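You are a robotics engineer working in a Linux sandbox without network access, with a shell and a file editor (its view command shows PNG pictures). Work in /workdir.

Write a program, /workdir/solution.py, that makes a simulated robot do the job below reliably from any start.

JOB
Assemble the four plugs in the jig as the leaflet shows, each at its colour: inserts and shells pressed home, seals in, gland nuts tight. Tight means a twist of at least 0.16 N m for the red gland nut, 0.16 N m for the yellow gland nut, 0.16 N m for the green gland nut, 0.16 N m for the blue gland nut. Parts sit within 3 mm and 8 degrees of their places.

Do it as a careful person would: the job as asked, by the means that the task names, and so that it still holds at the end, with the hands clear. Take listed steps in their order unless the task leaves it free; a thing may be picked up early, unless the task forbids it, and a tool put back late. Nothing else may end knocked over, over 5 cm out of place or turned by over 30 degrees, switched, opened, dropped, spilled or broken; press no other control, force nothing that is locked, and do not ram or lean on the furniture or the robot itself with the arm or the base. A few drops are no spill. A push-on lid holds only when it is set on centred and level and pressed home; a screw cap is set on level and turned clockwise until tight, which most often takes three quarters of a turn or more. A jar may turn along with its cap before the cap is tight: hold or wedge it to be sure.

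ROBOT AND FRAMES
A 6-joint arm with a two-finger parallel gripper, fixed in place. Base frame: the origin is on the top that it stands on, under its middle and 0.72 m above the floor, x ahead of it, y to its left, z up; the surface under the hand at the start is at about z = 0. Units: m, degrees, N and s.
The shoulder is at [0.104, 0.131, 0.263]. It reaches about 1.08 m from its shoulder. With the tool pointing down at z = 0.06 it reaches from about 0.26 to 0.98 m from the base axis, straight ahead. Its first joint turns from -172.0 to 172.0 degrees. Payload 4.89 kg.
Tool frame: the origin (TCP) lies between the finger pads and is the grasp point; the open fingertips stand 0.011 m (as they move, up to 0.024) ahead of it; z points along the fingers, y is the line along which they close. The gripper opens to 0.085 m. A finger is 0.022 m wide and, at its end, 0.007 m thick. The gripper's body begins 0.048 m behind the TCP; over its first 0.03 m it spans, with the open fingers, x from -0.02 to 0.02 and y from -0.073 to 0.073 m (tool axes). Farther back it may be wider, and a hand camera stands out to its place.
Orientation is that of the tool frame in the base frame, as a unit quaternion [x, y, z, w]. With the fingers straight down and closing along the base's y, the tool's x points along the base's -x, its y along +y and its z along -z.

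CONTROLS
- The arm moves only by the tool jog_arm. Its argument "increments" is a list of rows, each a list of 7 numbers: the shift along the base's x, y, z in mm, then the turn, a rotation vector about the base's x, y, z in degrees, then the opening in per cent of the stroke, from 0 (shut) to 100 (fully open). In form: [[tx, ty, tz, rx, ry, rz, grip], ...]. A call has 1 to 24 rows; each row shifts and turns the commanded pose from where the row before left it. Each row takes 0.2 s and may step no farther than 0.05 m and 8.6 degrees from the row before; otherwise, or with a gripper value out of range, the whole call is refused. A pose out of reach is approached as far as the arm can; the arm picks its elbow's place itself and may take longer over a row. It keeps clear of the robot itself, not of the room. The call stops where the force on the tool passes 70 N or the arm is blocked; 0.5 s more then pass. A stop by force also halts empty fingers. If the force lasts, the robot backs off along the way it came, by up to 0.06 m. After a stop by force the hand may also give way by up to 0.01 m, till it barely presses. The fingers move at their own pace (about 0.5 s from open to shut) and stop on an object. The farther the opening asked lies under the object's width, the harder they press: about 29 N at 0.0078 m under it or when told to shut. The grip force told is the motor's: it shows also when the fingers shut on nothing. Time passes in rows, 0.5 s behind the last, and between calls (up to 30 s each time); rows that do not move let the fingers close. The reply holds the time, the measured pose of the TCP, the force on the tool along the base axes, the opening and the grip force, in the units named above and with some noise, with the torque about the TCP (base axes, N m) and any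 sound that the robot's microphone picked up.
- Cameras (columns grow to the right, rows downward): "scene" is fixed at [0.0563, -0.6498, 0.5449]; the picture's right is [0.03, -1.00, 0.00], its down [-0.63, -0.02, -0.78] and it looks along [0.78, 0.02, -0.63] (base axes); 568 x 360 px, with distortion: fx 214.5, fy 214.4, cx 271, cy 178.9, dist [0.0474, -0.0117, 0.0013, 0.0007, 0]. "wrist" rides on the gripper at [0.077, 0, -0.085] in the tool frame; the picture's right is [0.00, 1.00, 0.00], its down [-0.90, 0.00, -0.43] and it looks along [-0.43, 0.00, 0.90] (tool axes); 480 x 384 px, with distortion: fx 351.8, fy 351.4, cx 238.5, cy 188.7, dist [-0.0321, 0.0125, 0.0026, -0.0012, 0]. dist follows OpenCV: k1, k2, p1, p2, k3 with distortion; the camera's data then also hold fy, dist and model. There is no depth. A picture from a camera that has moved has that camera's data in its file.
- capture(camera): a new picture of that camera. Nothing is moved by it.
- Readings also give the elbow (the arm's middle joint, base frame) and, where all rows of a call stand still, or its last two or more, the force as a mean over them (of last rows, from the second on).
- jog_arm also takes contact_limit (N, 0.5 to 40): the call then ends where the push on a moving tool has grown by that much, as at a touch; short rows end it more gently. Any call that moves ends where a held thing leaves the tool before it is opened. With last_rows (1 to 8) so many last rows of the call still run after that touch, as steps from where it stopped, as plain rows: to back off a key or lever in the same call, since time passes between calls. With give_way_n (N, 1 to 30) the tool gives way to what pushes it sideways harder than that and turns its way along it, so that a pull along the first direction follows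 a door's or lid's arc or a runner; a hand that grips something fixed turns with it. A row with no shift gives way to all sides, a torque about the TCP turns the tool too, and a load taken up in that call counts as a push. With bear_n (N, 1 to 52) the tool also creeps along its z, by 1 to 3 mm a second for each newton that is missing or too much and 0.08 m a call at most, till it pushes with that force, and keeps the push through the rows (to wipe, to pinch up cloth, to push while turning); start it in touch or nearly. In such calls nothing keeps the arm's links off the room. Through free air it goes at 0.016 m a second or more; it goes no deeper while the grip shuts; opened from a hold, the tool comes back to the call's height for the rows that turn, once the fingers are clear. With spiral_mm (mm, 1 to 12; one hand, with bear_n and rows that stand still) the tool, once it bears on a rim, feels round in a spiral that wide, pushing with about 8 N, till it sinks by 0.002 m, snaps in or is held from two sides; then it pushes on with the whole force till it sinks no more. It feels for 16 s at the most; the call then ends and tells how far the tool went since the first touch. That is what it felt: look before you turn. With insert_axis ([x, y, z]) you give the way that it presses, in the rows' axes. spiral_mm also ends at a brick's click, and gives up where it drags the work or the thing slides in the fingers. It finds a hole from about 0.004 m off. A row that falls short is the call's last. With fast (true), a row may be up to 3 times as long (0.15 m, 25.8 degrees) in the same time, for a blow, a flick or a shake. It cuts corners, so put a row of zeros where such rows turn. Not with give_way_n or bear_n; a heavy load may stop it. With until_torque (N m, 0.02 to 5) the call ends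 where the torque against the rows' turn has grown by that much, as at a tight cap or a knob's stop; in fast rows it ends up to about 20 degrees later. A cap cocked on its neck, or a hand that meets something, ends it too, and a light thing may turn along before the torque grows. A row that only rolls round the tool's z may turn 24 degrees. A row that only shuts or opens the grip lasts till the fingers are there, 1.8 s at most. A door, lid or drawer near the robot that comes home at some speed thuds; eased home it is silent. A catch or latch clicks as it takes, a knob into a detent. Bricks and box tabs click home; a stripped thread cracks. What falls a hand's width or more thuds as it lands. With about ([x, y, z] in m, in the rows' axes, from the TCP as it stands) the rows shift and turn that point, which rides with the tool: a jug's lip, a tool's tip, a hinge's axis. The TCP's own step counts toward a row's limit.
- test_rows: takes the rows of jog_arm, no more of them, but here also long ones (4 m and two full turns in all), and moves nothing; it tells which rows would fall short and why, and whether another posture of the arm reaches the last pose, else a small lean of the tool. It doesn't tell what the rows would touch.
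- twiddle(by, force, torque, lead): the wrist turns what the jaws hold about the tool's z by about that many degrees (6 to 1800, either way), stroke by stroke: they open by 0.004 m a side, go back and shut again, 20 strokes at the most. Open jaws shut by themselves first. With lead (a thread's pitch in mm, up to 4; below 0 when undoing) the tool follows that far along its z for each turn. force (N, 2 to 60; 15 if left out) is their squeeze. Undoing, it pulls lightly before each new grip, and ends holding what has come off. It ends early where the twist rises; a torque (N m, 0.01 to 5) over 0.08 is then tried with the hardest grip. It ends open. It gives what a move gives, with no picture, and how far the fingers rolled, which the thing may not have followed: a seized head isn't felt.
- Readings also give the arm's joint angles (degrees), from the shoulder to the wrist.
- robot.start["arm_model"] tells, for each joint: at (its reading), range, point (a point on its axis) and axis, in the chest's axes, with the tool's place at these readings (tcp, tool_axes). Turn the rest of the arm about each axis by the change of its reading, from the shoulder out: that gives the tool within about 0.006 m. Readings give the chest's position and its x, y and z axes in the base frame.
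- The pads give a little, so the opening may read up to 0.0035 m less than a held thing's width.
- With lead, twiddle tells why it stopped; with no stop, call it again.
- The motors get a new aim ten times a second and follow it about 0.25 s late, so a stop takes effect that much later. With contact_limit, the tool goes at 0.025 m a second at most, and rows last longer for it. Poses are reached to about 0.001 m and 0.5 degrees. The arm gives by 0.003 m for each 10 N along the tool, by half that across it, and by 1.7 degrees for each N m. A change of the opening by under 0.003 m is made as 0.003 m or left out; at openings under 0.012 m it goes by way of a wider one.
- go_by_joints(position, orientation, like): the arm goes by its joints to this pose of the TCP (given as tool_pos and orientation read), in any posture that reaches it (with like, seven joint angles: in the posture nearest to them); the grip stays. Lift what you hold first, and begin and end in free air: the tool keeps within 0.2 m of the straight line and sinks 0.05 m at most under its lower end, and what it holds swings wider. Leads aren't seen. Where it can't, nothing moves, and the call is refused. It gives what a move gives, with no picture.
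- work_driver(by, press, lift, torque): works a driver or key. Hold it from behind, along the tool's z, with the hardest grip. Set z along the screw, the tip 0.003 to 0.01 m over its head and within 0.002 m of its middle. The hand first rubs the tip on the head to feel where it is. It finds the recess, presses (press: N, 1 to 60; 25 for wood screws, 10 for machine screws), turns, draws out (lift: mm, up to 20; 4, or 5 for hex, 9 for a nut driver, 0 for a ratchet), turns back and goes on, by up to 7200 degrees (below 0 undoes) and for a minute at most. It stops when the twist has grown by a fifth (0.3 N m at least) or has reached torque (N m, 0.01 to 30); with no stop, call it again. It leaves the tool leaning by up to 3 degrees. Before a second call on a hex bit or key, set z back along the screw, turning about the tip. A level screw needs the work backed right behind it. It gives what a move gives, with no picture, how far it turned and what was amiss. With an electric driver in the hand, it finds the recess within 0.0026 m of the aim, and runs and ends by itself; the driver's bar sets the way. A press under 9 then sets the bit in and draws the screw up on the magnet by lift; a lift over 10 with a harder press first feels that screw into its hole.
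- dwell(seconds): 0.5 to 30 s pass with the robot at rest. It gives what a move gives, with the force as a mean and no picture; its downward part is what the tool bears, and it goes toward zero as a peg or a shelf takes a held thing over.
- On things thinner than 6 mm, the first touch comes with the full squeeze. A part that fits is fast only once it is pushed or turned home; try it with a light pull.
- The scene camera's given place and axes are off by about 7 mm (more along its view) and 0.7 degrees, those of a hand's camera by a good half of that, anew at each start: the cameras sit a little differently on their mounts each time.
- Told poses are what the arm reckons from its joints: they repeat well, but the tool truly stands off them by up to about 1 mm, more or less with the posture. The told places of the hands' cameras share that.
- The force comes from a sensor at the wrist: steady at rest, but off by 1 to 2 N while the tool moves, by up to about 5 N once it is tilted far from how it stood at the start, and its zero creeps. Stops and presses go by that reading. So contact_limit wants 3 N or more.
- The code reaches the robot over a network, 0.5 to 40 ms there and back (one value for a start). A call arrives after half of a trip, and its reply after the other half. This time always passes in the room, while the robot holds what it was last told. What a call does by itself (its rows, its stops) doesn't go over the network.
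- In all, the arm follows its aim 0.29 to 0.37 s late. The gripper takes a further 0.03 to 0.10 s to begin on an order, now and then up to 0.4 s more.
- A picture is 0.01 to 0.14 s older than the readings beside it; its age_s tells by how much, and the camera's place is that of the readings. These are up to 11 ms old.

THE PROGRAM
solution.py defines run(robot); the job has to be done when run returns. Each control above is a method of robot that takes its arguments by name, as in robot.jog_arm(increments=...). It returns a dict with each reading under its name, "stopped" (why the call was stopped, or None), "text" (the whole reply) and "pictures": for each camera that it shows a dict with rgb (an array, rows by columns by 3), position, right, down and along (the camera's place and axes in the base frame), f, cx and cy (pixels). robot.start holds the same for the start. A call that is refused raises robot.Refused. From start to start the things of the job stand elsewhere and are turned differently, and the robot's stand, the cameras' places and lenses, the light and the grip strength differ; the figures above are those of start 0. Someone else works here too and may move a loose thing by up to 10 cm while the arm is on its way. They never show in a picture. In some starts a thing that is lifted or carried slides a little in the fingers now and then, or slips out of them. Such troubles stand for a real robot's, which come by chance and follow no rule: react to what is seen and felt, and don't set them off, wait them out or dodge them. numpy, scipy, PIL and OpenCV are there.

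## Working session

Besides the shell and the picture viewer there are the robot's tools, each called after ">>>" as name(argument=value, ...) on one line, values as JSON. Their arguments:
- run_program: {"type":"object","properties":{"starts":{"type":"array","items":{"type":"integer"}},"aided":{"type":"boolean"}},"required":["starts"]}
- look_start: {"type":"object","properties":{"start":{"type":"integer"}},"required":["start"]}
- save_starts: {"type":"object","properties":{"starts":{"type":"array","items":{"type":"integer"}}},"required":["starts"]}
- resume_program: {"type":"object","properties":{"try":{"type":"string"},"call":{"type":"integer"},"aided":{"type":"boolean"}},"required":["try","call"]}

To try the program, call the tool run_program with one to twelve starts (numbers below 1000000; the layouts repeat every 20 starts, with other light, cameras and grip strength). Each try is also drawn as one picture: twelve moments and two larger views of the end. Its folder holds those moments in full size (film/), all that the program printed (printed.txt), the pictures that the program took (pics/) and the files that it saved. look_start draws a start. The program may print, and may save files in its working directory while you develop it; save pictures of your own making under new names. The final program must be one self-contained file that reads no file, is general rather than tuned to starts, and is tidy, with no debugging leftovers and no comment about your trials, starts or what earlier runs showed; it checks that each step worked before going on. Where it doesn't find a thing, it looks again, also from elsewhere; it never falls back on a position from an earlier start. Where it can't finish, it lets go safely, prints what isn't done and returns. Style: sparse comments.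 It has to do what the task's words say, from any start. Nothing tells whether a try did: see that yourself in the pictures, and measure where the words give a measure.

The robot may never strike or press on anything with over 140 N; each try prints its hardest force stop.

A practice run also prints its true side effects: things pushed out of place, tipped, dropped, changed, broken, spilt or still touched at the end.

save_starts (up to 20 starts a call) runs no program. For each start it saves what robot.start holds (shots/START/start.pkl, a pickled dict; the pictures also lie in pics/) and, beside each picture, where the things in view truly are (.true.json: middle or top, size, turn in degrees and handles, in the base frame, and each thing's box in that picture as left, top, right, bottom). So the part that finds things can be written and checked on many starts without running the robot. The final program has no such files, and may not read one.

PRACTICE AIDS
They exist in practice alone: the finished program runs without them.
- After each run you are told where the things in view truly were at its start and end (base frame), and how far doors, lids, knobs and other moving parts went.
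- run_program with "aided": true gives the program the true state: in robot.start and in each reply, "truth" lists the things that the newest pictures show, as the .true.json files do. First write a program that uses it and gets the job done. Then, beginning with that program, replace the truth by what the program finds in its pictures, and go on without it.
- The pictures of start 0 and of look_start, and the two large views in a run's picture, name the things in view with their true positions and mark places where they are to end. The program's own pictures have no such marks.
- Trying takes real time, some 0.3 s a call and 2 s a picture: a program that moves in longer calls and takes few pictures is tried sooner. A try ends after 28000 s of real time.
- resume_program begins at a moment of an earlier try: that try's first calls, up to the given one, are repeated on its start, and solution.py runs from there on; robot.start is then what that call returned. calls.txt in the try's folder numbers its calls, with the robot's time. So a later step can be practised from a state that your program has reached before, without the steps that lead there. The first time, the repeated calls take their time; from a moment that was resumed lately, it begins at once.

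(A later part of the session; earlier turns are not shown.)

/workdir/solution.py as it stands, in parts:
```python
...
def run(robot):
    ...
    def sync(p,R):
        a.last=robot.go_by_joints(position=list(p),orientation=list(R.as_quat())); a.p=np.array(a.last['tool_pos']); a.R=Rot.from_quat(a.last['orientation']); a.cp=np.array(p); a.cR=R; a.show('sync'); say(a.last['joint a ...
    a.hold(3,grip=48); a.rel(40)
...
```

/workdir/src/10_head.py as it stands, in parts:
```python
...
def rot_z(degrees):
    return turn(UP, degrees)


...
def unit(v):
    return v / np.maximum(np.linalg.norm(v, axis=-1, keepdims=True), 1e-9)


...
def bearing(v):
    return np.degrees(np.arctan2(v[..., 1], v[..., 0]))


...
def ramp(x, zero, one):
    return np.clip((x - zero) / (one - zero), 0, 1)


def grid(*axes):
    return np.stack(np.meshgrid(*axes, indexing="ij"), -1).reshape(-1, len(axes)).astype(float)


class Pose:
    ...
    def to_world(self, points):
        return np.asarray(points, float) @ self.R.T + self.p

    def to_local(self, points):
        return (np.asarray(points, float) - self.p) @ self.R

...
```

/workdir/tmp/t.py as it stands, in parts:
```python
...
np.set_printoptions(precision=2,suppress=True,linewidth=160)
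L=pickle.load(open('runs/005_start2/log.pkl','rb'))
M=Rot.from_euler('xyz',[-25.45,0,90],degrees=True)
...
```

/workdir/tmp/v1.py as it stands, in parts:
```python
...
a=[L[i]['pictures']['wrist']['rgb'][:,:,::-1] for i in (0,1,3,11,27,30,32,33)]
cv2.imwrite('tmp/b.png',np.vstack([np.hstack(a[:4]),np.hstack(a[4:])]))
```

View /workdir/tmp/a.png

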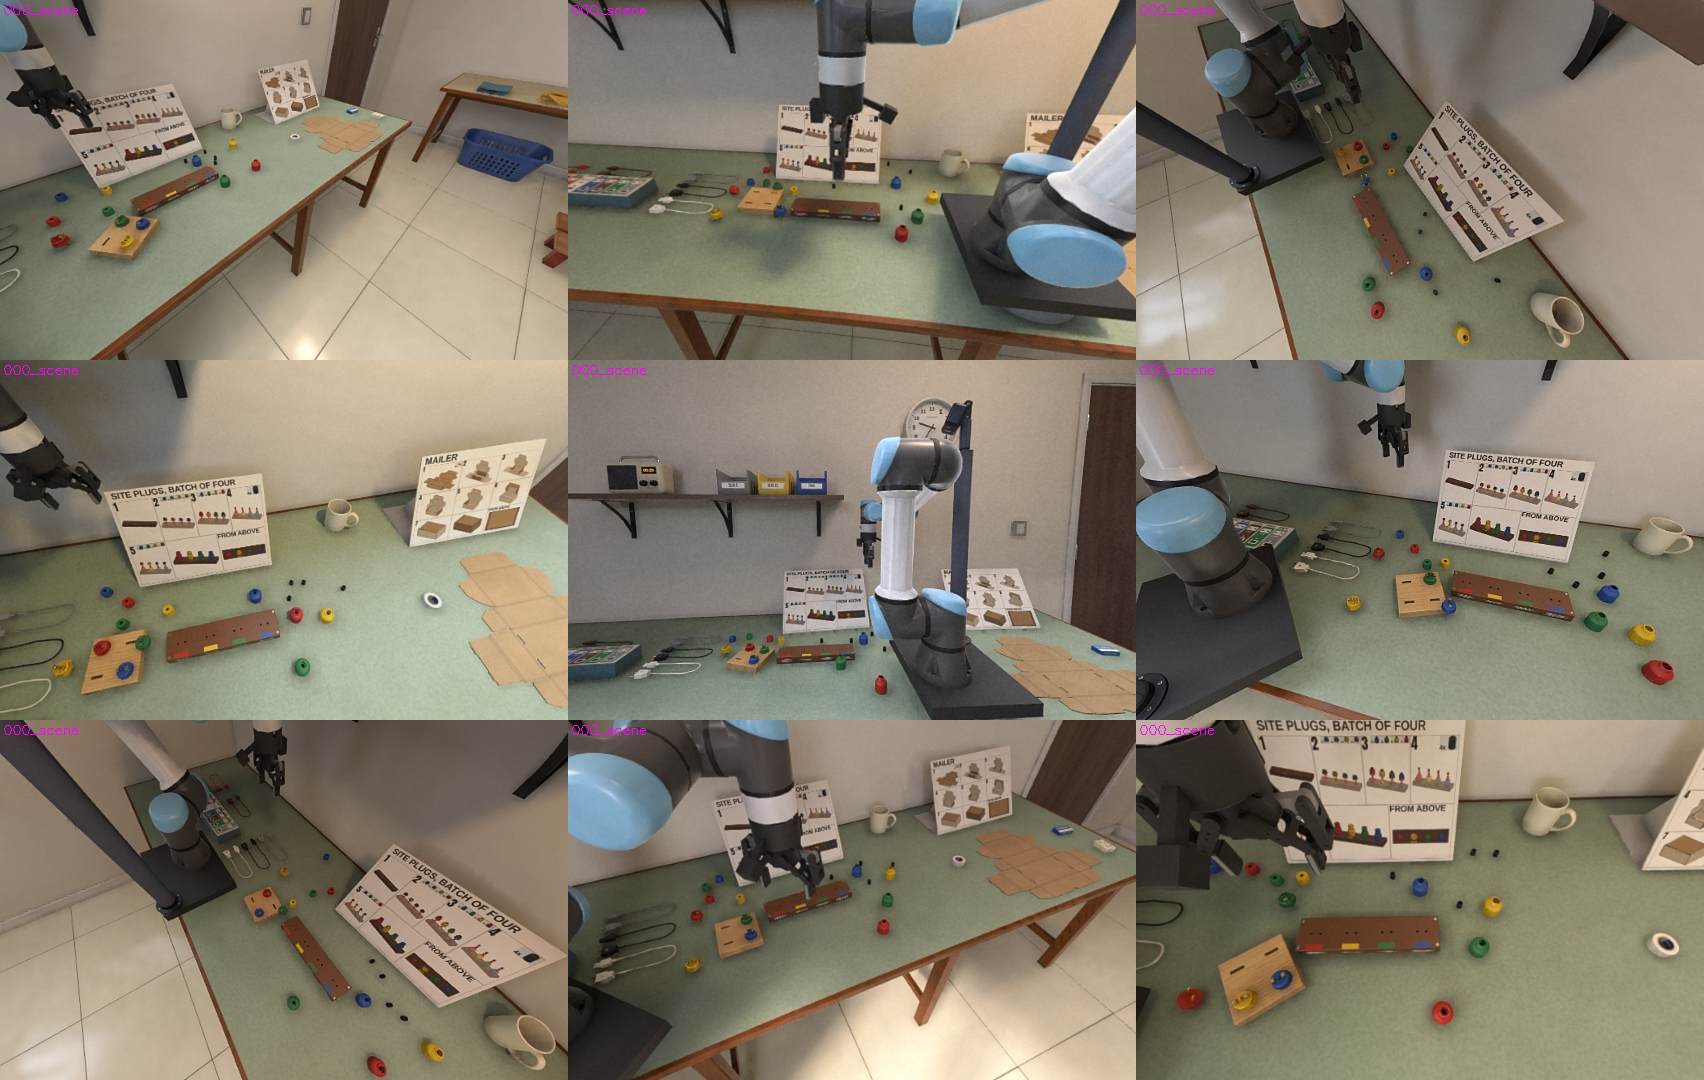

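```bash
cd /workdir && cat > src/20_view.py <<'EOF'


# ---------------------------------------------------------------- pictures

class View:
    """A picture, the place of its camera, and its colours measured against the bench top's."""

    def __init__(self, picture, camera, bench_tint=None):
        self.camera = camera
        self.rgb = picture["rgb"].astype(np.float32)
        self.K = np.array([[picture["f"], 0, picture["cx"]], [0, picture.get("fy", picture["f"]), picture["cy"]], [0, 0, 1.0]])
        self.dist = np.array(picture.get("dist", np.zeros(5)), float)
        self.height, self.width = self.rgb.shape[:2]
        self.clear = np.ones((self.height, self.width), np.float32)
        logs = np.log(cv2.GaussianBlur(self.rgb, (0, 0), 0.7) + 6)
        tint = logs[..., [0, 2]] - logs[..., [1]]
        if bench_tint is None:
            green = -(tint[..., 0] + 0.35 * tint[..., 1])
            chosen = green > np.percentile(green, 80)
            bench_tint = np.append(np.median(tint[chosen], 0), np.median(logs[chosen, 1]))
        self.bench_tint = bench_tint
        self.u, self.v = (tint - bench_tint[:2]).astype(np.float32).transpose(2, 0, 1)
        self.light = (logs.max(2) - bench_tint[2]).astype(np.float32)
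        self.maps = {}

    def shade(self, name):
        """How much each pixel looks like a colour, from 0 to 1."""
        if name not in self.maps:
            u, v, light = self.u, self.v, self.light
            rule = {
                "red": lambda: ramp(u, 0.62, 0.85) * ramp(v + 0.25 * u, -0.25, -0.05),
                "yellow": lambda: ramp(v, -0.4, -0.65) * ramp(u, 0.05, 0.15) * ramp(u + 0.15 * v, 0.5, 0.4),
                "green": lambda: ramp(u, -0.17, -0.32) * ramp(v, 0.25, 0.1),
                "blue": lambda: ramp(v, 0.32, 0.52) * ramp(u, 0.1, 0.0),
                "black": lambda: ramp(light, -0.65, -1.0) * ramp(np.abs(u - 0.1), 0.35, 0.25) * ramp(np.abs(v - 0.15), 0.45, 0.3),
                "brown": lambda: ramp(u, 0.2, 0.3) * ramp(u, 0.9, 0.7) * ramp(v + 0.5 * u, -0.2, -0.05) * ramp(light, 0.35, 0.15),
                "bench": lambda: ramp(np.abs(u + 0.3 * v), 0.13, 0.07) * ramp(np.abs(v), 0.3, 0.2) * ramp(light, -1.2, -0.9),
            }[name]
            self.maps[name] = rule().astype(np.float32)
        return self.maps[name]

    def project(self, points):
        q = self.camera.to_local(points)
        depth = np.maximum(q[..., 2], 1.0)
        x, y = np.clip(q[..., 0] / depth, -1.7, 1.7), np.clip(q[..., 1] / depth, -1.7, 1.7)
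        k1, k2, p1, p2, k3 = self.dist
        r = x * x + y * y
        g = 1 + r * (k1 + r * (k2 + r * k3))
        pixels = np.stack([x * g + 2 * p1 * x * y + p2 * (r + 2 * x * x), y * g + p1 * (r + 2 * y * y) + 2 * p2 * x * y], -1)
        return np.where(q[..., 2:] > 1.0, pixels * self.K.diagonal()[:2] + self.K[:2, 2], -1000.0)

    def rays(self, pixels):
        flat = cv2.undistortPoints(np.asarray(pixels, float).reshape(-1, 1, 2), self.K, self.dist).reshape(-1, 2)
        return unit(np.c_[flat, np.ones(len(flat))] @ self.camera.R.T).reshape(np.shape(pixels)[:-1] + (3,))

    def on_level(self, pixels, z):
        rays = self.rays(pixels)
        return self.camera.p + rays * (z - self.camera.p[2]) / np.minimum(rays[..., 2:], -1e-3)

    def at(self, image, points):
        """The image's values where these points show; zero outside the picture."""
        return sample(image, self.project(points))


def sample(image, pixels):
    flat = pixels.reshape(-1, 2).astype(np.float32)
    padded = np.resize(flat, (len(flat) // 1024 + 1, 1024, 2))
    values = cv2.remap(image, padded, None, cv2.INTER_LINEAR)
    return values.reshape((-1,) + image.shape[2:])[:len(flat)].reshape(pixels.shape[:-1] + image.shape[2:])


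def told_camera(picture):
    u, _, v = np.linalg.svd(np.array([picture["right"], picture["down"], picture["along"]], float).T)
    return Pose(u @ v, 1000 * np.array(picture["position"]))


def level_grid(centre, half, step, z):
    """Points of a level rectangle, indexed [x, y]."""
    xs, ys = (np.arange(-(h // step), h // step + 1) * step + c for c, h in zip(centre[:2], half))
    return grid(xs, ys, [z]).reshape(len(xs), len(ys), 3)
EOF
cat > src/30_jig.py <<'EOF'


# ---------------------------------------------------------------- the jig

def spot_jig(view, centre, half, step):
    """Places where a picture shows a brown bar with coloured patches on the bench, best first."""
    cells = level_grid(centre, (half, half), step, JIG_HEIGHT)
    brown, bench = view.at(view.shade("brown"), cells), view.at(view.shade("bench"), cells)
    brown *= view.at(view.clear, cells)
    patches = view.at(np.max([view.shade(c) for c in COLOURS], 0), cells)
    around = level_grid((0, 0), (200, 200), step, 0)
    best, best_yaw = np.full(brown.shape, -1.0), np.zeros(brown.shape)
    for yaw in np.arange(0, 360, 3.0):
        x, y = (around @ rot_z(yaw)).transpose(2, 0, 1)[:2]
        outside = np.maximum(np.abs(x) - JIG_HALF[0], np.abs(y) - JIG_HALF[1])
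        patch = (np.abs(y - PATCH_Y) < PATCH_HALF[1]) & (np.abs(x[..., None] - STATIONS).min(-1) < PATCH_HALF[0])
        top, ring = (outside < 0) & ~patch, (outside > 4) & (outside < 40)

        def mean(image, where):
            return cv2.filter2D(image, -1, (where / where.sum()).astype(np.float32), borderType=cv2.BORDER_CONSTANT)

        score = mean(brown, top) * np.sqrt(np.maximum(mean(bench, ring), 0)) * (0.7 + 0.5 * mean(patches, patch))
        best_yaw[score > best] = yaw
        best = np.maximum(best, score)
    peaks = np.argwhere((best == ndimage.maximum_filter(best, int(200 / step))) & (best > 0.15))
    found = [(best[i, j], Pose(rot_z(best_yaw[i, j]), cells[i, j])) for i, j in peaks]
    return sorted(found, key=lambda item: -item[0])
EOF
cat > build.sh <<'EOF'
#!/bin/bash
# concatenates the sources; with no argument into lib.py (for offline work), with "final" into solution.py
cd /workdir
cat src/*.py > lib.py
if [ "$1" = final ]; then cp lib.py solution.py; fi
EOF
chmod +x build.sh; ./build.sh; cat > tmp/j1.py <<'EOF'
import sys; sys.path.insert(0,'/workdir')
from lib import *
import pickle,time
np.set_printoptions(precision=1,suppress=True,linewidth=160)
ims=[];J={}
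for s in range(20):
    st=pickle.load(open(f'shots/{s}/start.pkl','rb')); p=st['pictures']['scene']
    v=View(p,told_camera(p)); t=time.time()
    f=spot_jig(v,(250,-100),850,6)
    print(s,round(time.time()-t,1),[(round(float(a),2),b.p[:2].round().tolist(),round(bearing(b.R[:,0]))) for a,b in f[:3]], np.array(st['tool_pos'])*1000)
    im=p['rgb'][:,:,::-1].copy()
    if f:
        J[s]=(f[0][1].R,f[0][1].p)
        c=f[0][1].to_world([[-148,-35,0],[148,-35,0],[148,35,0],[-148,35,0]]); cv2.polylines(im,[v.project(c).round().astype(np.int32)],True,(255,0,255),1)
    m=np.dstack([v.shade('bench')*0,v.shade('bench')*120,v.shade('brown')*255]).astype(np.uint8)
    ims.append(cv2.resize(np.hstack([im,m]),None,fx=.5,fy=.5,interpolation=cv2.INTER_AREA))
pickle.dump(J,open('tmp/jigs.pkl','wb'))
ims.append(ims[0]*0)
cv2.imwrite('tmp/a.png',np.vstack([np.hstack(ims[i:i+3]) for i in range(0,21,3)]))
EOF
python tmp/j1.py
```

```text
0 1.2 [(0.65, [652.0, -286.0], -45), (0.29, [484.0, -688.0], -45)] [642.5 -56.3 261. ]
1 1.1 [(0.66, [478.0, -196.0], 180), (0.28, [688.0, 200.0], 180), (0.26, [274.0, 194.0], 0)] [440.3  28.3 316. ]
2 1.1 [(0.89, [196.0, -502.0], -90)] [ 305.  -239.8  341.9]
3 1.1 [(1.01, [262.0, -562.0], -90)] [ 556.5 -290.4  291.4]
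4 1.1 [(0.56, [424.0, -250.0], 180), (0.18, [-410.0, -208.0], 0), (0.16, [-470.0, -460.0], -123)] [ 186.6 -451.1  327.3]
5 1.2 [(0.8, [658.0, -280.0], -45)] [548.3 147.1 259.3]
6 1.1 [(0.92, [274.0, -562.0], -90), (0.15, [424.0, 494.0], -93)] [375.9 -96.9 337.8]
7 1.2 [(0.65, [664.0, -292.0], -45), (0.24, [502.0, -676.0], -45), (0.2, [214.0, -382.0], -39)] [ 381.1 -413.3  349.3]
8 1.2 [(0.95, [262.0, -574.0], -90)] [ 233.7 -499.8  301.4]
9 1.2 [(0.93, [262.0, -574.0], -90)] [ 511.1 -182.1  270.7]
10 1.1 [(0.93, [250.0, -556.0], -90)] [558.2 -93.1 255.8]
11 1.1 [(0.7, [496.0, -220.0], 180), (0.31, [442.0, -532.0], 0), (0.15, [-440.0, -412.0], -153)] [ 511.3 -391.1  320.3]
12 1.1 [(0.98, [238.0, -574.0], -90)] [ 483.9 -191.6  298.8]
13 1.1 [(0.91, [250.0, -580.0], -90)] [ 108.6 -471.1  243.3]
14 1.1 [(0.27, [262.0, -574.0], -87)] [ 184.9 -392.2  288.6]
15 1.2 [(0.93, [652.0, -292.0], -45)] [600.3 -22.5 341.5]
16 1.2 [(0.66, [646.0, -280.0], -45), (0.26, [484.0, -670.0], -45)] [559.8  20.6 338.1]
17 1.2 [(0.68, [646.0, -274.0], -45)] [ 370.9 -329.7  287.4]
18 1.1 [(1.02, [262.0, -478.0], -90)] [ 609.9 -148.4  274.8]
19 1.0 [(0.2, [262.0, -574.0], -87), (0.18, [268.0, -376.0], -96)] [ 182.4 -525.2  298.8]
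```

View /workdir/tmp/a.png

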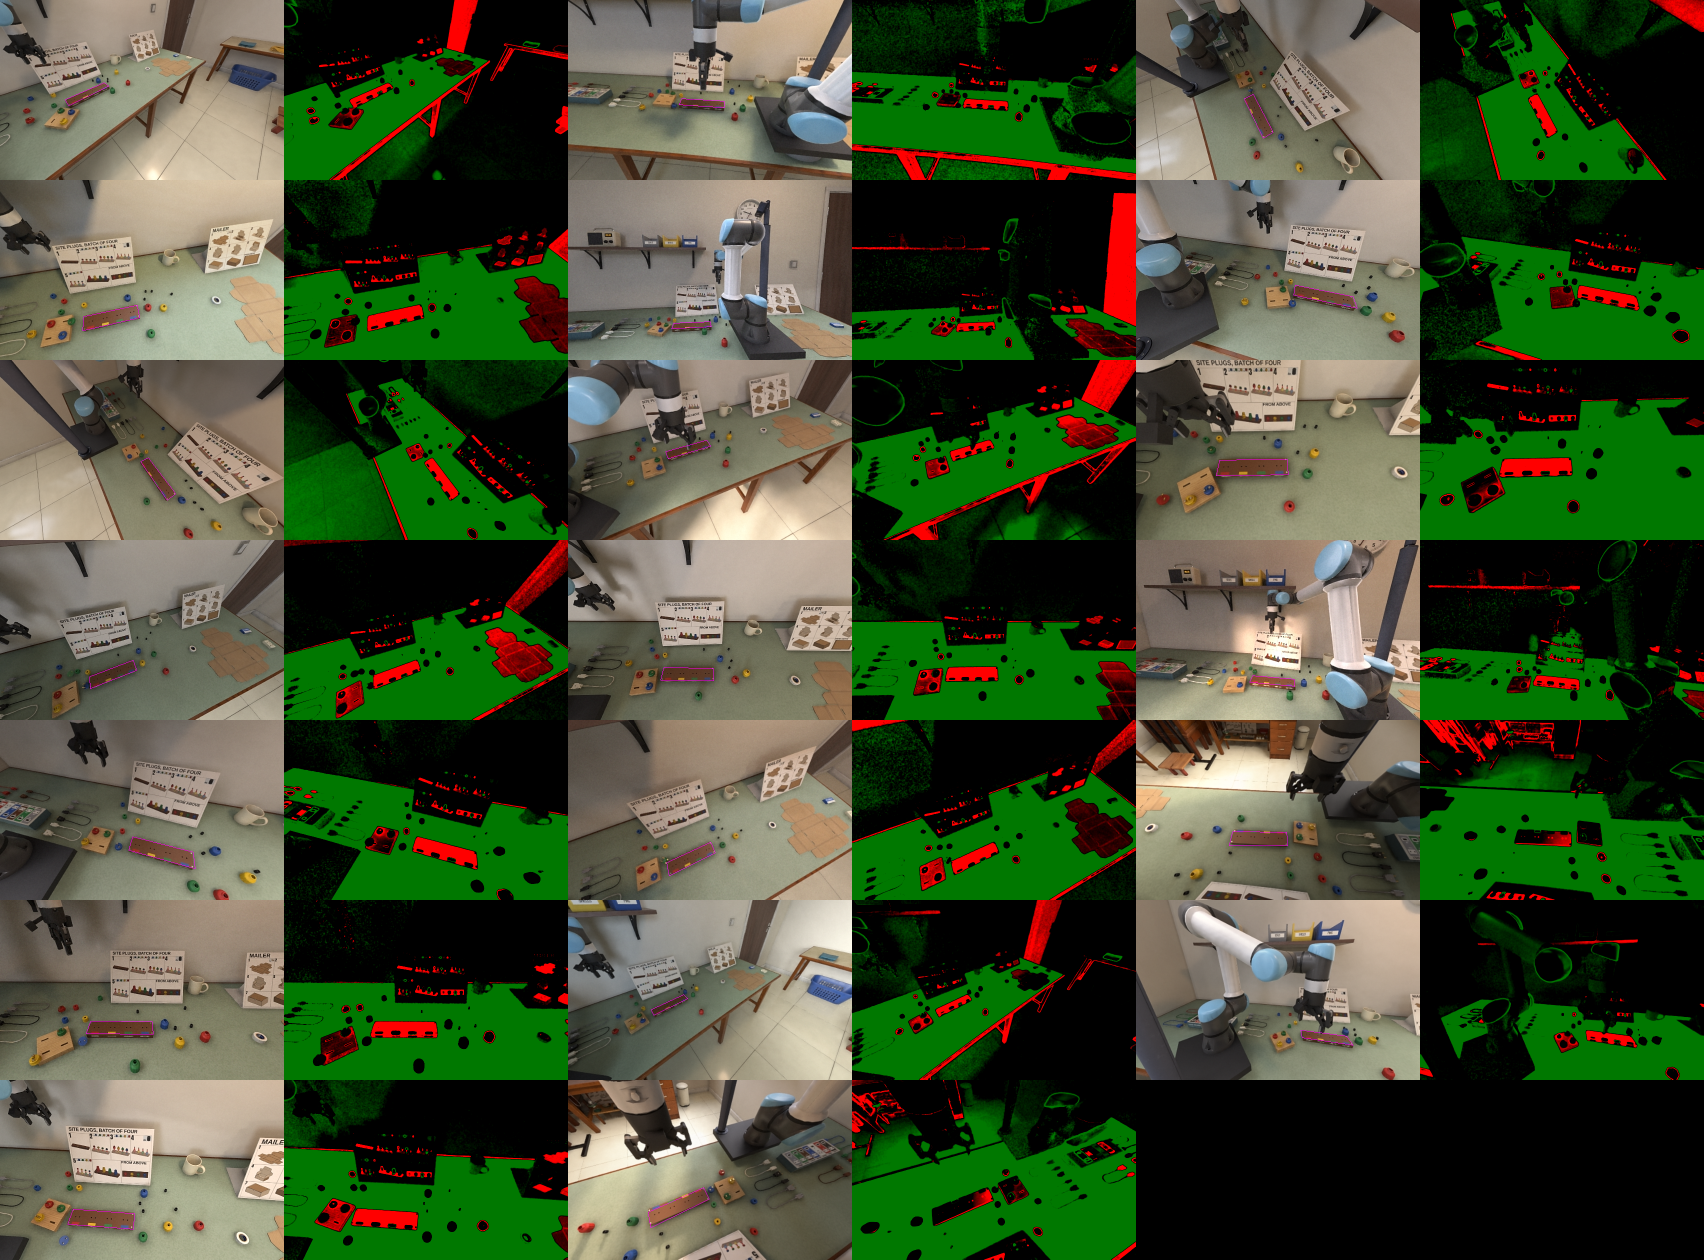

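```bash
cd /workdir && sed -i 's/"brown": lambda: ramp(u, 0.2, 0.3) \* ramp(u, 0.9, 0.7) \* ramp(v + 0.5 \* u, -0.2, -0.05) \* ramp(light, 0.35, 0.15)/"brown": lambda: ramp(u, 0.13, 0.25) * ramp(u, 0.9, 0.7) * ramp(v + 0.5 * u, -0.2, -0.05) * ramp(light, 0.6, 0.3)/' src/20_view.py && ./build.sh && python tmp/j1.py | cut -c1-110 && cat > tmp/j2.py <<'EOF'
import sys; sys.path.insert(0,'/workdir')
from lib import *
import pickle,json
J=pickle.load(open('tmp/jigs.pkl','rb'))
im=np.full((900,1700,3),255,np.uint8)
def px(q): return (int(850+q[0]),int(480-q[1]))
col={'red':(0,0,255),'yel':(0,190,220),'gre':(0,160,0),'blu':(255,0,0),'cor':(0,0,0)}
names=set()
for s in range(20):
    P=Pose(*J[s]); T={}
    for c in('scene','wrist'):
        for i,t in enumerate(json.load(open(f'shots/{s}/pics/000_{c}.true.json'))['things']): T[t['name']+str(t['centre'])]=t
    n=0
    for t in T.values():
        q=P.to_local(np.array(t['centre'])*1000); nm=t['name']; names.add(nm)
        if 'insert' in nm: cv2.drawMarker(im,px(q),col[nm[:3]],cv2.MARKER_CROSS,10,2)
        elif 'shell' in nm: cv2.circle(im,px(q),7,col[nm[:3]],2)
        elif 'nut' in nm: cv2.drawMarker(im,px(q),col[nm[:3]],cv2.MARKER_TRIANGLE_UP,10,2)
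        elif 'seal' in nm: cv2.circle(im,px(q),3,(0,0,0),-1)
        elif 'size' in t:
            R=P.R.T@rot_z(t['yaw']); h=np.array(t['size'])*500
            cv2.polylines(im,[np.array([px(q+R@(h*[a,b,0])) for a,b in[(1,1),(1,-1),(-1,-1),(-1,1)]])],True,(200,200,200),1); 
            if s<2: cv2.putText(im,nm,px(q),0,.5,(100,100,100))
    b=P.to_local([60,0,0]); cv2.circle(im,px(b),5,(255,0,255),-1); cv2.putText(im,str(s),px(b),0,.4,(255,0,255))
    cv2.drawMarker(im,px(P.to_local(np.array(pickle.load(open(f'shots/{s}/start.pkl','rb'))['tool_pos'])*1000)),(255,0,255),cv2.MARKER_STAR,8,1)
cv2.rectangle(im,px((-148,-35)),px((148,35)),(30,60,120),2)
for x in range(-800,801,100): cv2.putText(im,str(x),px((x,-400)),0,.4,(0,0,0)); cv2.line(im,px((x,-390)),px((x,-380)),(0,0,0))
for y in range(-400,401,100): cv2.putText(im,str(y),px((-840,y)),0,.4,(0,0,0))
cv2.imwrite('tmp/b.png',im); print(names)
EOF
python tmp/j2.py
```

```text
0 1.0 [(0.68, [652.0, -286.0], -45), (0.49, [514.0, -226.0], -12), (0.32, [490.0, -688.0], -45)] [642.5 -56.3 
1 1.0 [(0.68, [478.0, -196.0], 180), (0.3, [688.0, 200.0], 180), (0.28, [268.0, 194.0], 0)] [440.3  28.3 316. 
2 0.9 [(0.91, [196.0, -502.0], -90)] [ 305.  -239.8  341.9]
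3 0.9 [(1.02, [262.0, -562.0], -90), (0.19, [502.0, -442.0], 84), (0.19, [502.0, -586.0], 90)] [ 556.5 -290.4 
4 0.9 [(0.59, [424.0, -250.0], 180), (0.45, [-410.0, -202.0], 0), (0.41, [-308.0, -82.0], 90)] [ 186.6 -451.1 
5 0.9 [(0.81, [658.0, -280.0], -45), (0.17, [94.0, 428.0], 90), (0.16, [880.0, -148.0], 138)] [548.3 147.1 259
6 0.9 [(0.93, [274.0, -562.0], -90), (0.2, [424.0, 494.0], -93), (0.15, [532.0, -748.0], -81)] [375.9 -96.9 33
7 1.0 [(0.68, [664.0, -292.0], -45), (0.28, [532.0, -730.0], 165), (0.27, [964.0, -886.0], -21)] [ 381.1 -413.
8 0.9 [(0.95, [262.0, -574.0], -90)] [ 233.7 -499.8  301.4]
9 0.9 [(0.94, [262.0, -574.0], -90), (0.15, [490.0, -616.0], -90)] [ 511.1 -182.1  270.7]
10 0.9 [(0.95, [250.0, -556.0], -90)] [558.2 -93.1 255.8]
11 0.9 [(0.7, [496.0, -220.0], 180), (0.36, [442.0, -532.0], 0), (0.25, [472.0, -892.0], 171)] [ 511.3 -391.1 
12 0.9 [(0.98, [238.0, -574.0], -90), (0.18, [400.0, 458.0], -93), (0.17, [340.0, 320.0], 33)] [ 483.9 -191.6 
13 0.9 [(0.93, [250.0, -580.0], -90)] [ 108.6 -471.1  243.3]
14 0.9 [(0.72, [256.0, -574.0], -90)] [ 184.9 -392.2  288.6]
15 0.9 [(0.95, [652.0, -292.0], -45)] [600.3 -22.5 341.5]
16 0.9 [(0.68, [646.0, -280.0], -45), (0.29, [484.0, -670.0], -45), (0.23, [964.0, -880.0], 165)] [559.8  20.6
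17 0.9 [(0.71, [646.0, -274.0], -45), (0.37, [472.0, -154.0], -24)] [ 370.9 -329.7  287.4]
18 0.9 [(1.03, [262.0, -478.0], -90), (0.16, [508.0, -544.0], -90)] [ 609.9 -148.4  274.8]
19 0.9 [(0.44, [256.0, -574.0], -90), (0.43, [262.0, -430.0], -93), (0.2, [322.0, 410.0], 156)] [ 182.4 -525.2
{'black lead', 'red plug shell', 'green gland nut', 'yellow plug shell', 'grey lead plug', 'green plug shell', 'grey lead', 'blue gland nut', 'yellow gland nut', 'slotted block', 'yellow pin insert', 'plug leaflet', 'blue plug shell', 'grey lead connector', 'red gland nut', 'cord seal', 'red pin insert', 'green pin insert', 'blue pin insert'}
```

View /workdir/tmp/b.png

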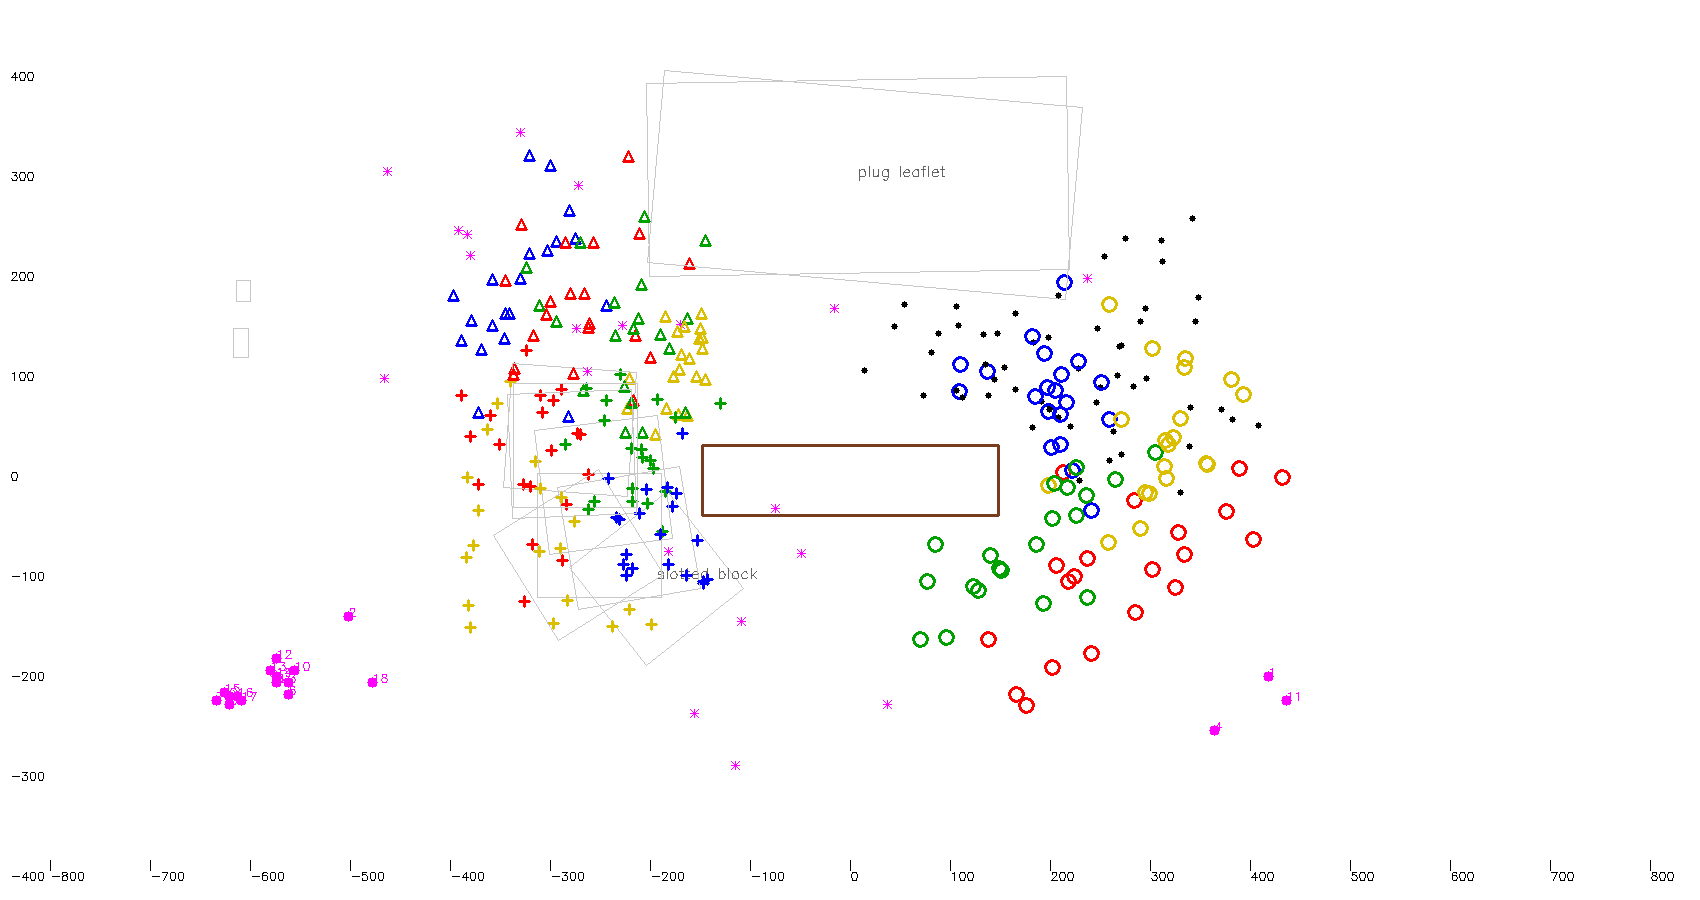

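```bash
cd /workdir && cat > tmp/j3.py <<'EOF'
import sys; sys.path.insert(0,'/workdir')
from lib import *
import pickle,json
J=pickle.load(open('tmp/jigs.pkl','rb'))
ims=[]
for s,wy in [(4,None),(11,None),(17,None),(16,None),(1,None),(2,None)]:
    P=Pose(*J[s]); p=pickle.load(open(f'shots/{s}/start.pkl','rb'))['pictures']['scene']; v=View(p,told_camera(p))
    # wall = back edge of bench
    G=P.to_world(grid(np.arange(-900,900,10),np.arange(300,700,4),[-26])).reshape(180,-1,3); b=v.at(v.shade('bench'),G)
    e=[300+4*np.argmax(r<.5) for r in b if r[0]>.5 and r[10]>.5]; wy=np.percentile(e,70)+15; print(s,wy,P.to_local(v.camera.p).round())
    G=P.to_world(grid(np.arange(-1400,800,4),[wy],np.arange(1000,-40,-4)-26)).reshape(550,-1,3)
    a=v.at(v.rgb,G).transpose(1,0,2)[:,:,::-1].astype(np.uint8).copy()
    for z in range(0,1000,100): cv2.putText(a,str(z),(0,(1000-z)//4),0,.3,(255,0,255)); cv2.line(a,(25,(1000-z)//4),(35,(1000-z)//4),(255,0,255))
    for x in range(-1200,800,200): cv2.putText(a,str(x),((x+1400)//4,258),0,.3,(255,0,255))
    ims.append(a)
cv2.imwrite('tmp/a.png',cv2.resize(np.vstack([np.hstack(ims[i:i+2]) for i in(0,2,4)]),None,fx=1.5,fy=1.5))
EOF
python tmp/j3.py
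```

```text
4 427.0 [  25. -892.  523.]
11 463.0 [  95. -712.  522.]
17 435.0 [-263. -572.  521.]
16 450.6 [-156. -678.  679.]
1 447.0 [  77. -689.  520.]
2 443.0 [145.  26. 677.]
```

View /workdir/tmp/a.png

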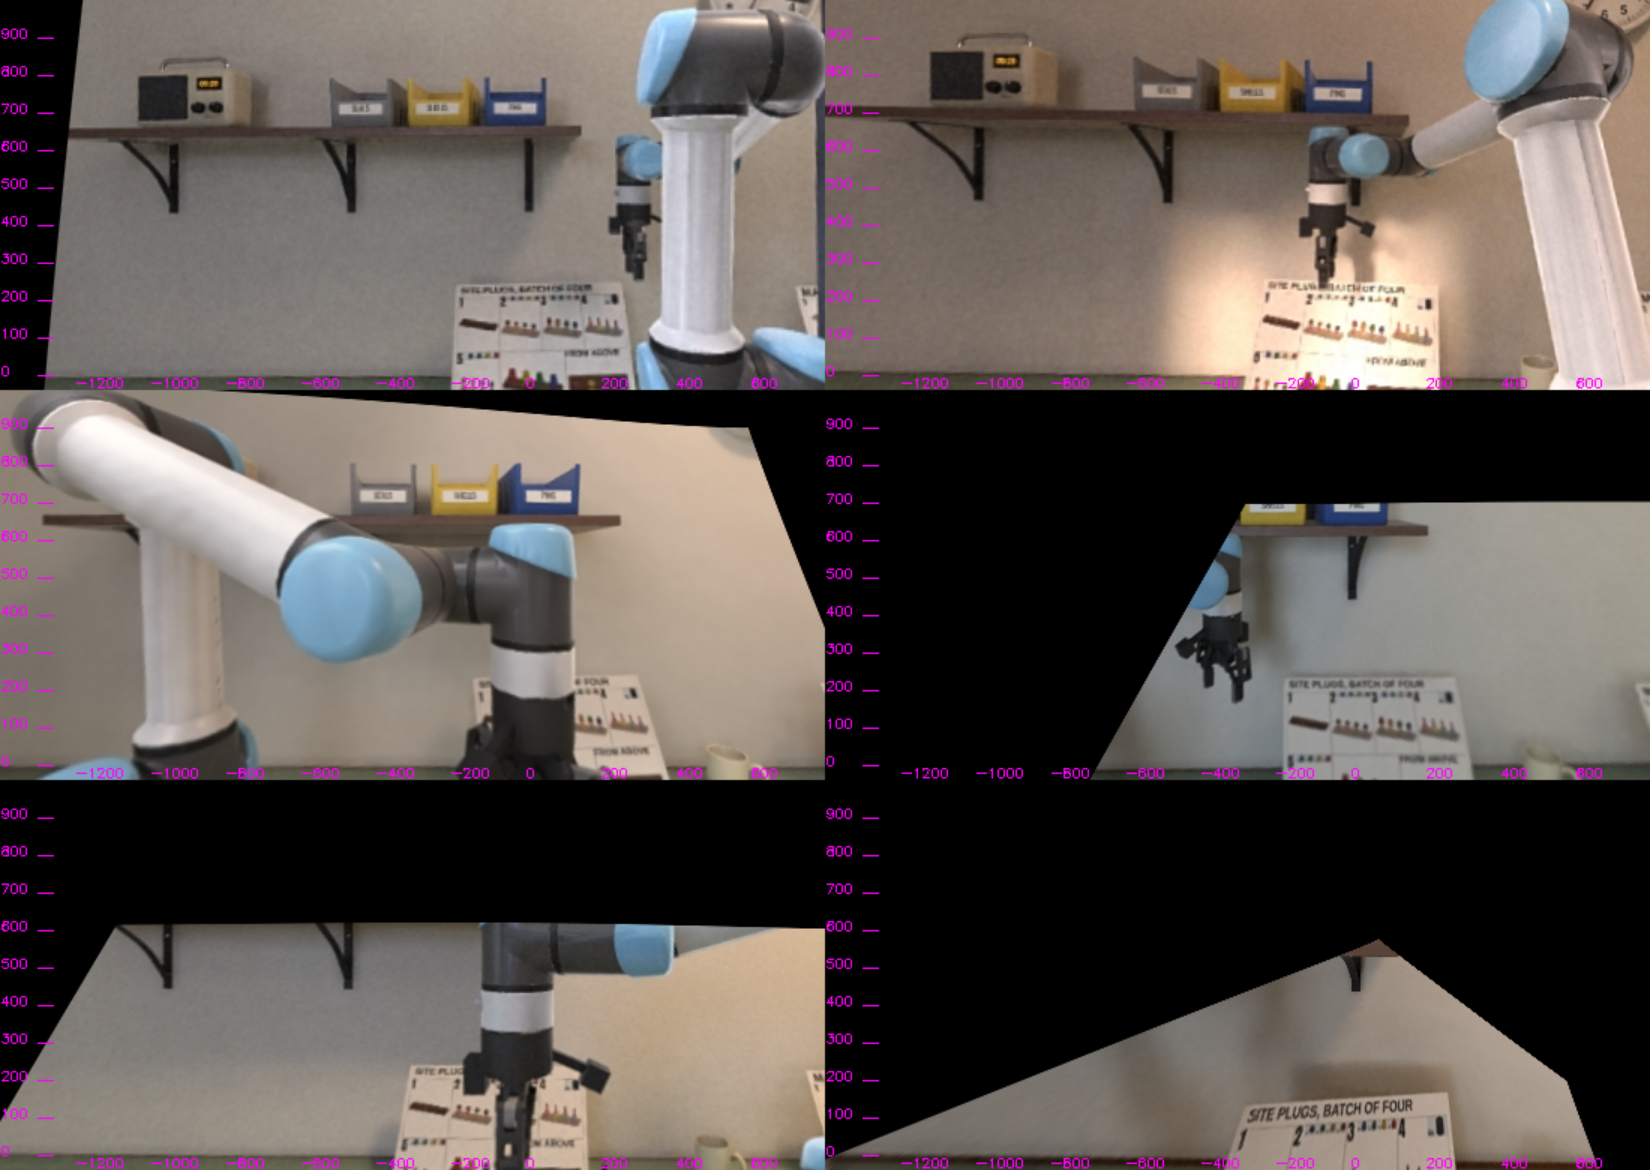

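```bash
cd /workdir
cat > tmp/j4.py <<'EOF'
import sys; sys.path.insert(0,'/workdir')
from lib import *
import pickle,json
ims=[]
for s in (1,2,4,6,12,17):
    p=pickle.load(open(f'shots/{s}/start.pkl','rb'))['pictures']['scene']; v=View(p,told_camera(p))
    G=grid(np.arange(-500,500,2),np.arange(450,-450,-2),[100]).reshape(500,-1,3)
    a=np.clip(v.at(v.rgb,G).transpose(1,0,2)[:,:,::-1]*1.5,0,255).astype(np.uint8).copy()
    for x in range(-400,500,100):
        cv2.putText(a,str(x),((x+500)//2-10,445),0,.35,(255,0,255)); cv2.putText(a,str(x),(0,(450-x)//2+3),0,.35,(255,0,255))
        for y in range(-400,500,100): cv2.circle(a,((x+500)//2,(450-y)//2),1,(255,0,255),-1)
    ims.append(a)
cv2.imwrite('tmp/a.png',np.vstack([np.hstack(ims[i:i+3]) for i in(0,3)]))
L=pickle.load(open('runs/005_start2/log.pkl','rb'))
for r in L[:27:2]:
    R=Rotation.from_quat(r['orientation']).as_matrix(); p=np.array(r['tool_pos'])*1000
    W=p-242*R[:,2]-[60,0,263]; j1=bearing(W)-np.degrees(np.arcsin(133/np.hypot(*W[:2]))); n=rot_z(j1)[:,1]; a=unit(np.cross(R[:,2],n))
    j6=np.degrees(np.arctan2(R[:,1]@a,-R[:,0]@a))
    w=rot_z(-j1)@(W-100*a); d=np.hypot(w[0],w[2]); el=np.degrees(np.arccos((d*d-425**2-392**2)/(2*425*392)))
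    print(r['joint angles'],round(j1,1),round(el,1),round(j6,1),round(float(np.degrees(np.arccos(R[:,2]@n))),1))
EOF
python tmp/j4.py
```

```text
[-90.8, 12.3, 0.0, 111.0, 123.3, 90.0, -90.8] -90.7 111.0 -90.7 90.0
[-88.4, 17.9, 0.0, 112.2, 130.2, 90.2, -133.5] -88.3 112.1 -133.3 90.2
[-88.4, 16.2, 0.0, 114.4, 130.8, 90.3, -43.6] -88.3 114.4 -43.4 90.3
[-86.8, 16.8, 0.0, 113.7, 130.4, 90.1, 48.2] -86.7 113.6 48.3 90.0
[-88.4, 41.1, 0.0, 78.7, 89.8, 89.1, 1.3] -88.3 78.7 1.4 89.0
[-103.6, 16.7, 0.0, 117.4, 129.1, 70.7, -104.5] -103.5 117.3 -104.4 70.7
[-63.2, 21.1, 0.0, 129.6, 138.6, 112.2, -61.1] -63.1 129.5 -61.0 112.1
[-106.5, 14.3, 0.0, 157.8, 173.9, 65.2, -86.2] -106.3 157.7 -86.0 65.2
[-71.8, 6.3, 0.0, 148.1, 154.3, 90.2, -72.0] -71.6 148.1 -71.9 90.2
[-53.8, 29.0, 0.0, 115.2, 129.1, 110.0, -51.4] -53.7 115.1 -51.3 110.0
[-85.1, 23.8, 0.0, 149.3, 184.4, 67.6, -62.5] -84.9 149.2 -62.3 67.6
[-97.0, 37.9, 0.0, 96.7, 134.9, 90.2, -97.0] -96.9 96.7 -96.9 90.2
[-67.2, 46.3, 0.0, 83.2, 119.1, 112.7, -65.1] -67.2 83.2 -65.1 112.7
[-89.8, 37.1, 0.0, 112.1, 157.9, 66.7, -68.3] -89.7 112.0 -68.2 66.8
```

View /workdir/tmp/a.png

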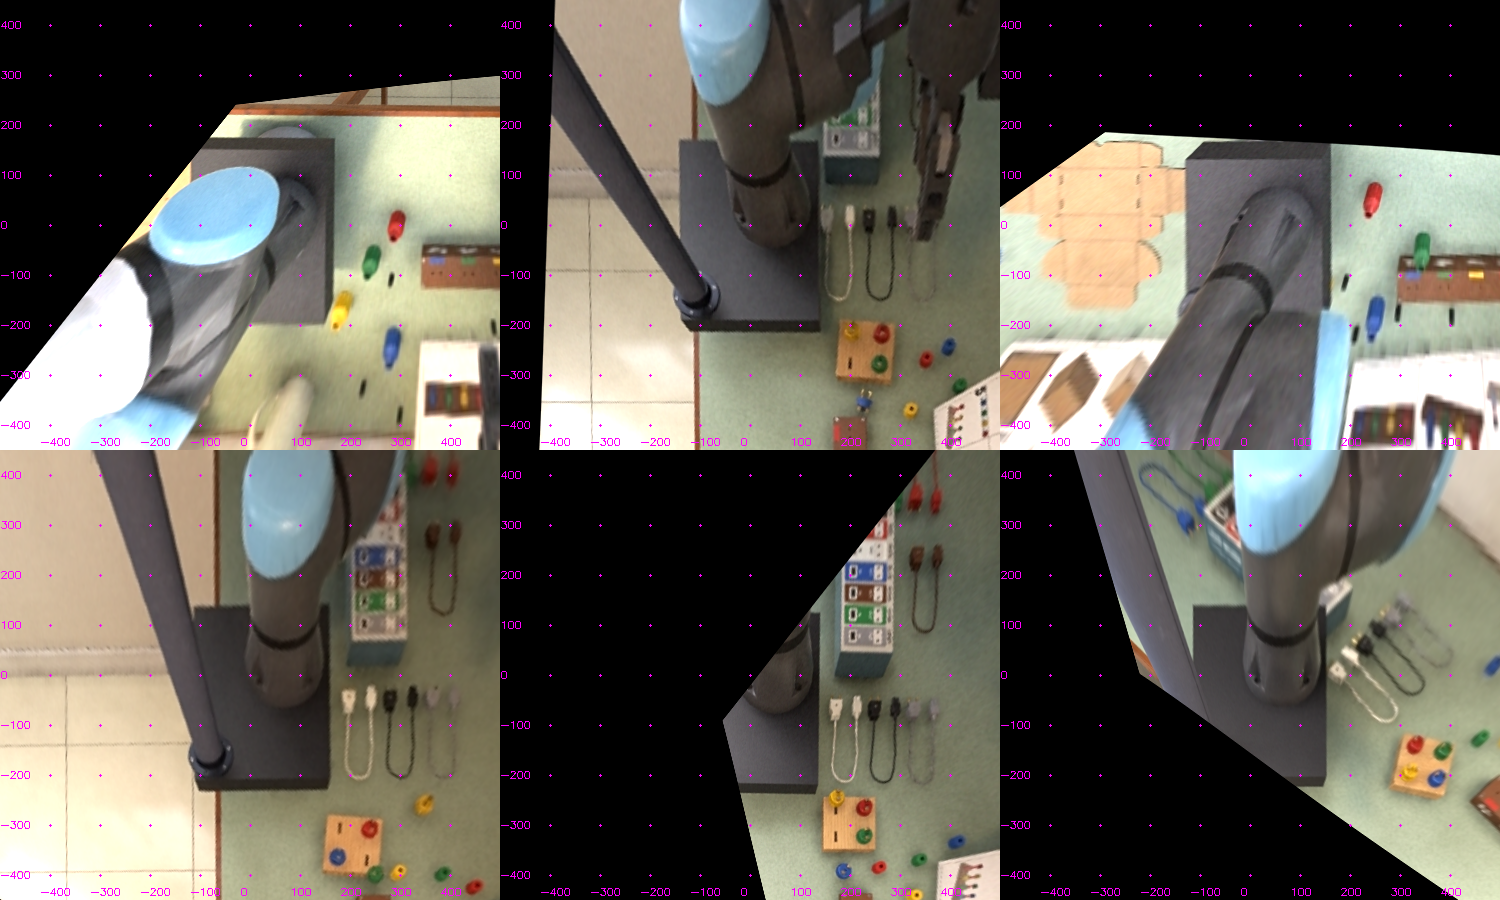

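```bash
cd /workdir && cat > tmp/c1.py <<'EOF'
import sys; sys.path.insert(0,'/workdir')
from lib import *
import pickle
L=pickle.load(open('runs/005_start2/log.pkl','rb'))
C={'ins':(243,-334,17),'ins2':(276,-258,35),'nut':(348,-352,11),'shell':(106,-653,22),'seal':(324,-600,9)}
ims=[]
for r in L[12:27]:
    p=r['pictures']['wrist']; v=View(p,told_camera(p)); c=v.project(np.array(C[r['tag']],float))
    a=cv2.getRectSubPix(p['rgb'],(110,110),tuple(c)); ims.append(cv2.resize(a,None,fx=3,fy=3,interpolation=cv2.INTER_CUBIC)[:,:,::-1]); print(r['tag'],np.linalg.norm(v.camera.p-C[r['tag']]).round())
cv2.imwrite('tmp/a.png',np.hstack([np.vstack(ims[i:i+3]) for i in range(0,15,3)]))
EOF
python tmp/c1.py; ls runs/007_start2/*.png runs/008_start2/*.png runs/009_start2/*.png
```

```text
ins 170.0
ins 160.0
ins 171.0
ins2 164.0
ins2 155.0
ins2 211.0
nut 169.0
nut 160.0
nut 170.0
shell 169.0
shell 160.0
shell 170.0
seal 170.0
seal 160.0
seal 170.0
runs/007_start2/film.png
runs/007_start2/p01_pre.png
runs/007_start2/p02_held.png
runs/007_start2/p03_up.png
runs/007_start2/p04_above.png
runs/007_start2/p05_in.png
runs/007_start2/p06_free.png
runs/008_start2/film.png
runs/008_start2/p01_held.png
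runs/008_start2/p02_above.png
runs/008_start2/p03_free.png
runs/008_start2/p04_held.png
runs/008_start2/p05_above.png
runs/008_start2/p06_free.png
runs/009_start2/film.png
runs/009_start2/p01_pushed.png
runs/009_start2/p02_held.png
runs/009_start2/p03_above.png
runs/009_start2/p04_on.png
runs/009_start2/p05_tw.png
runs/009_start2/p06_tw.png
runs/009_start2/p07_tw.png
```

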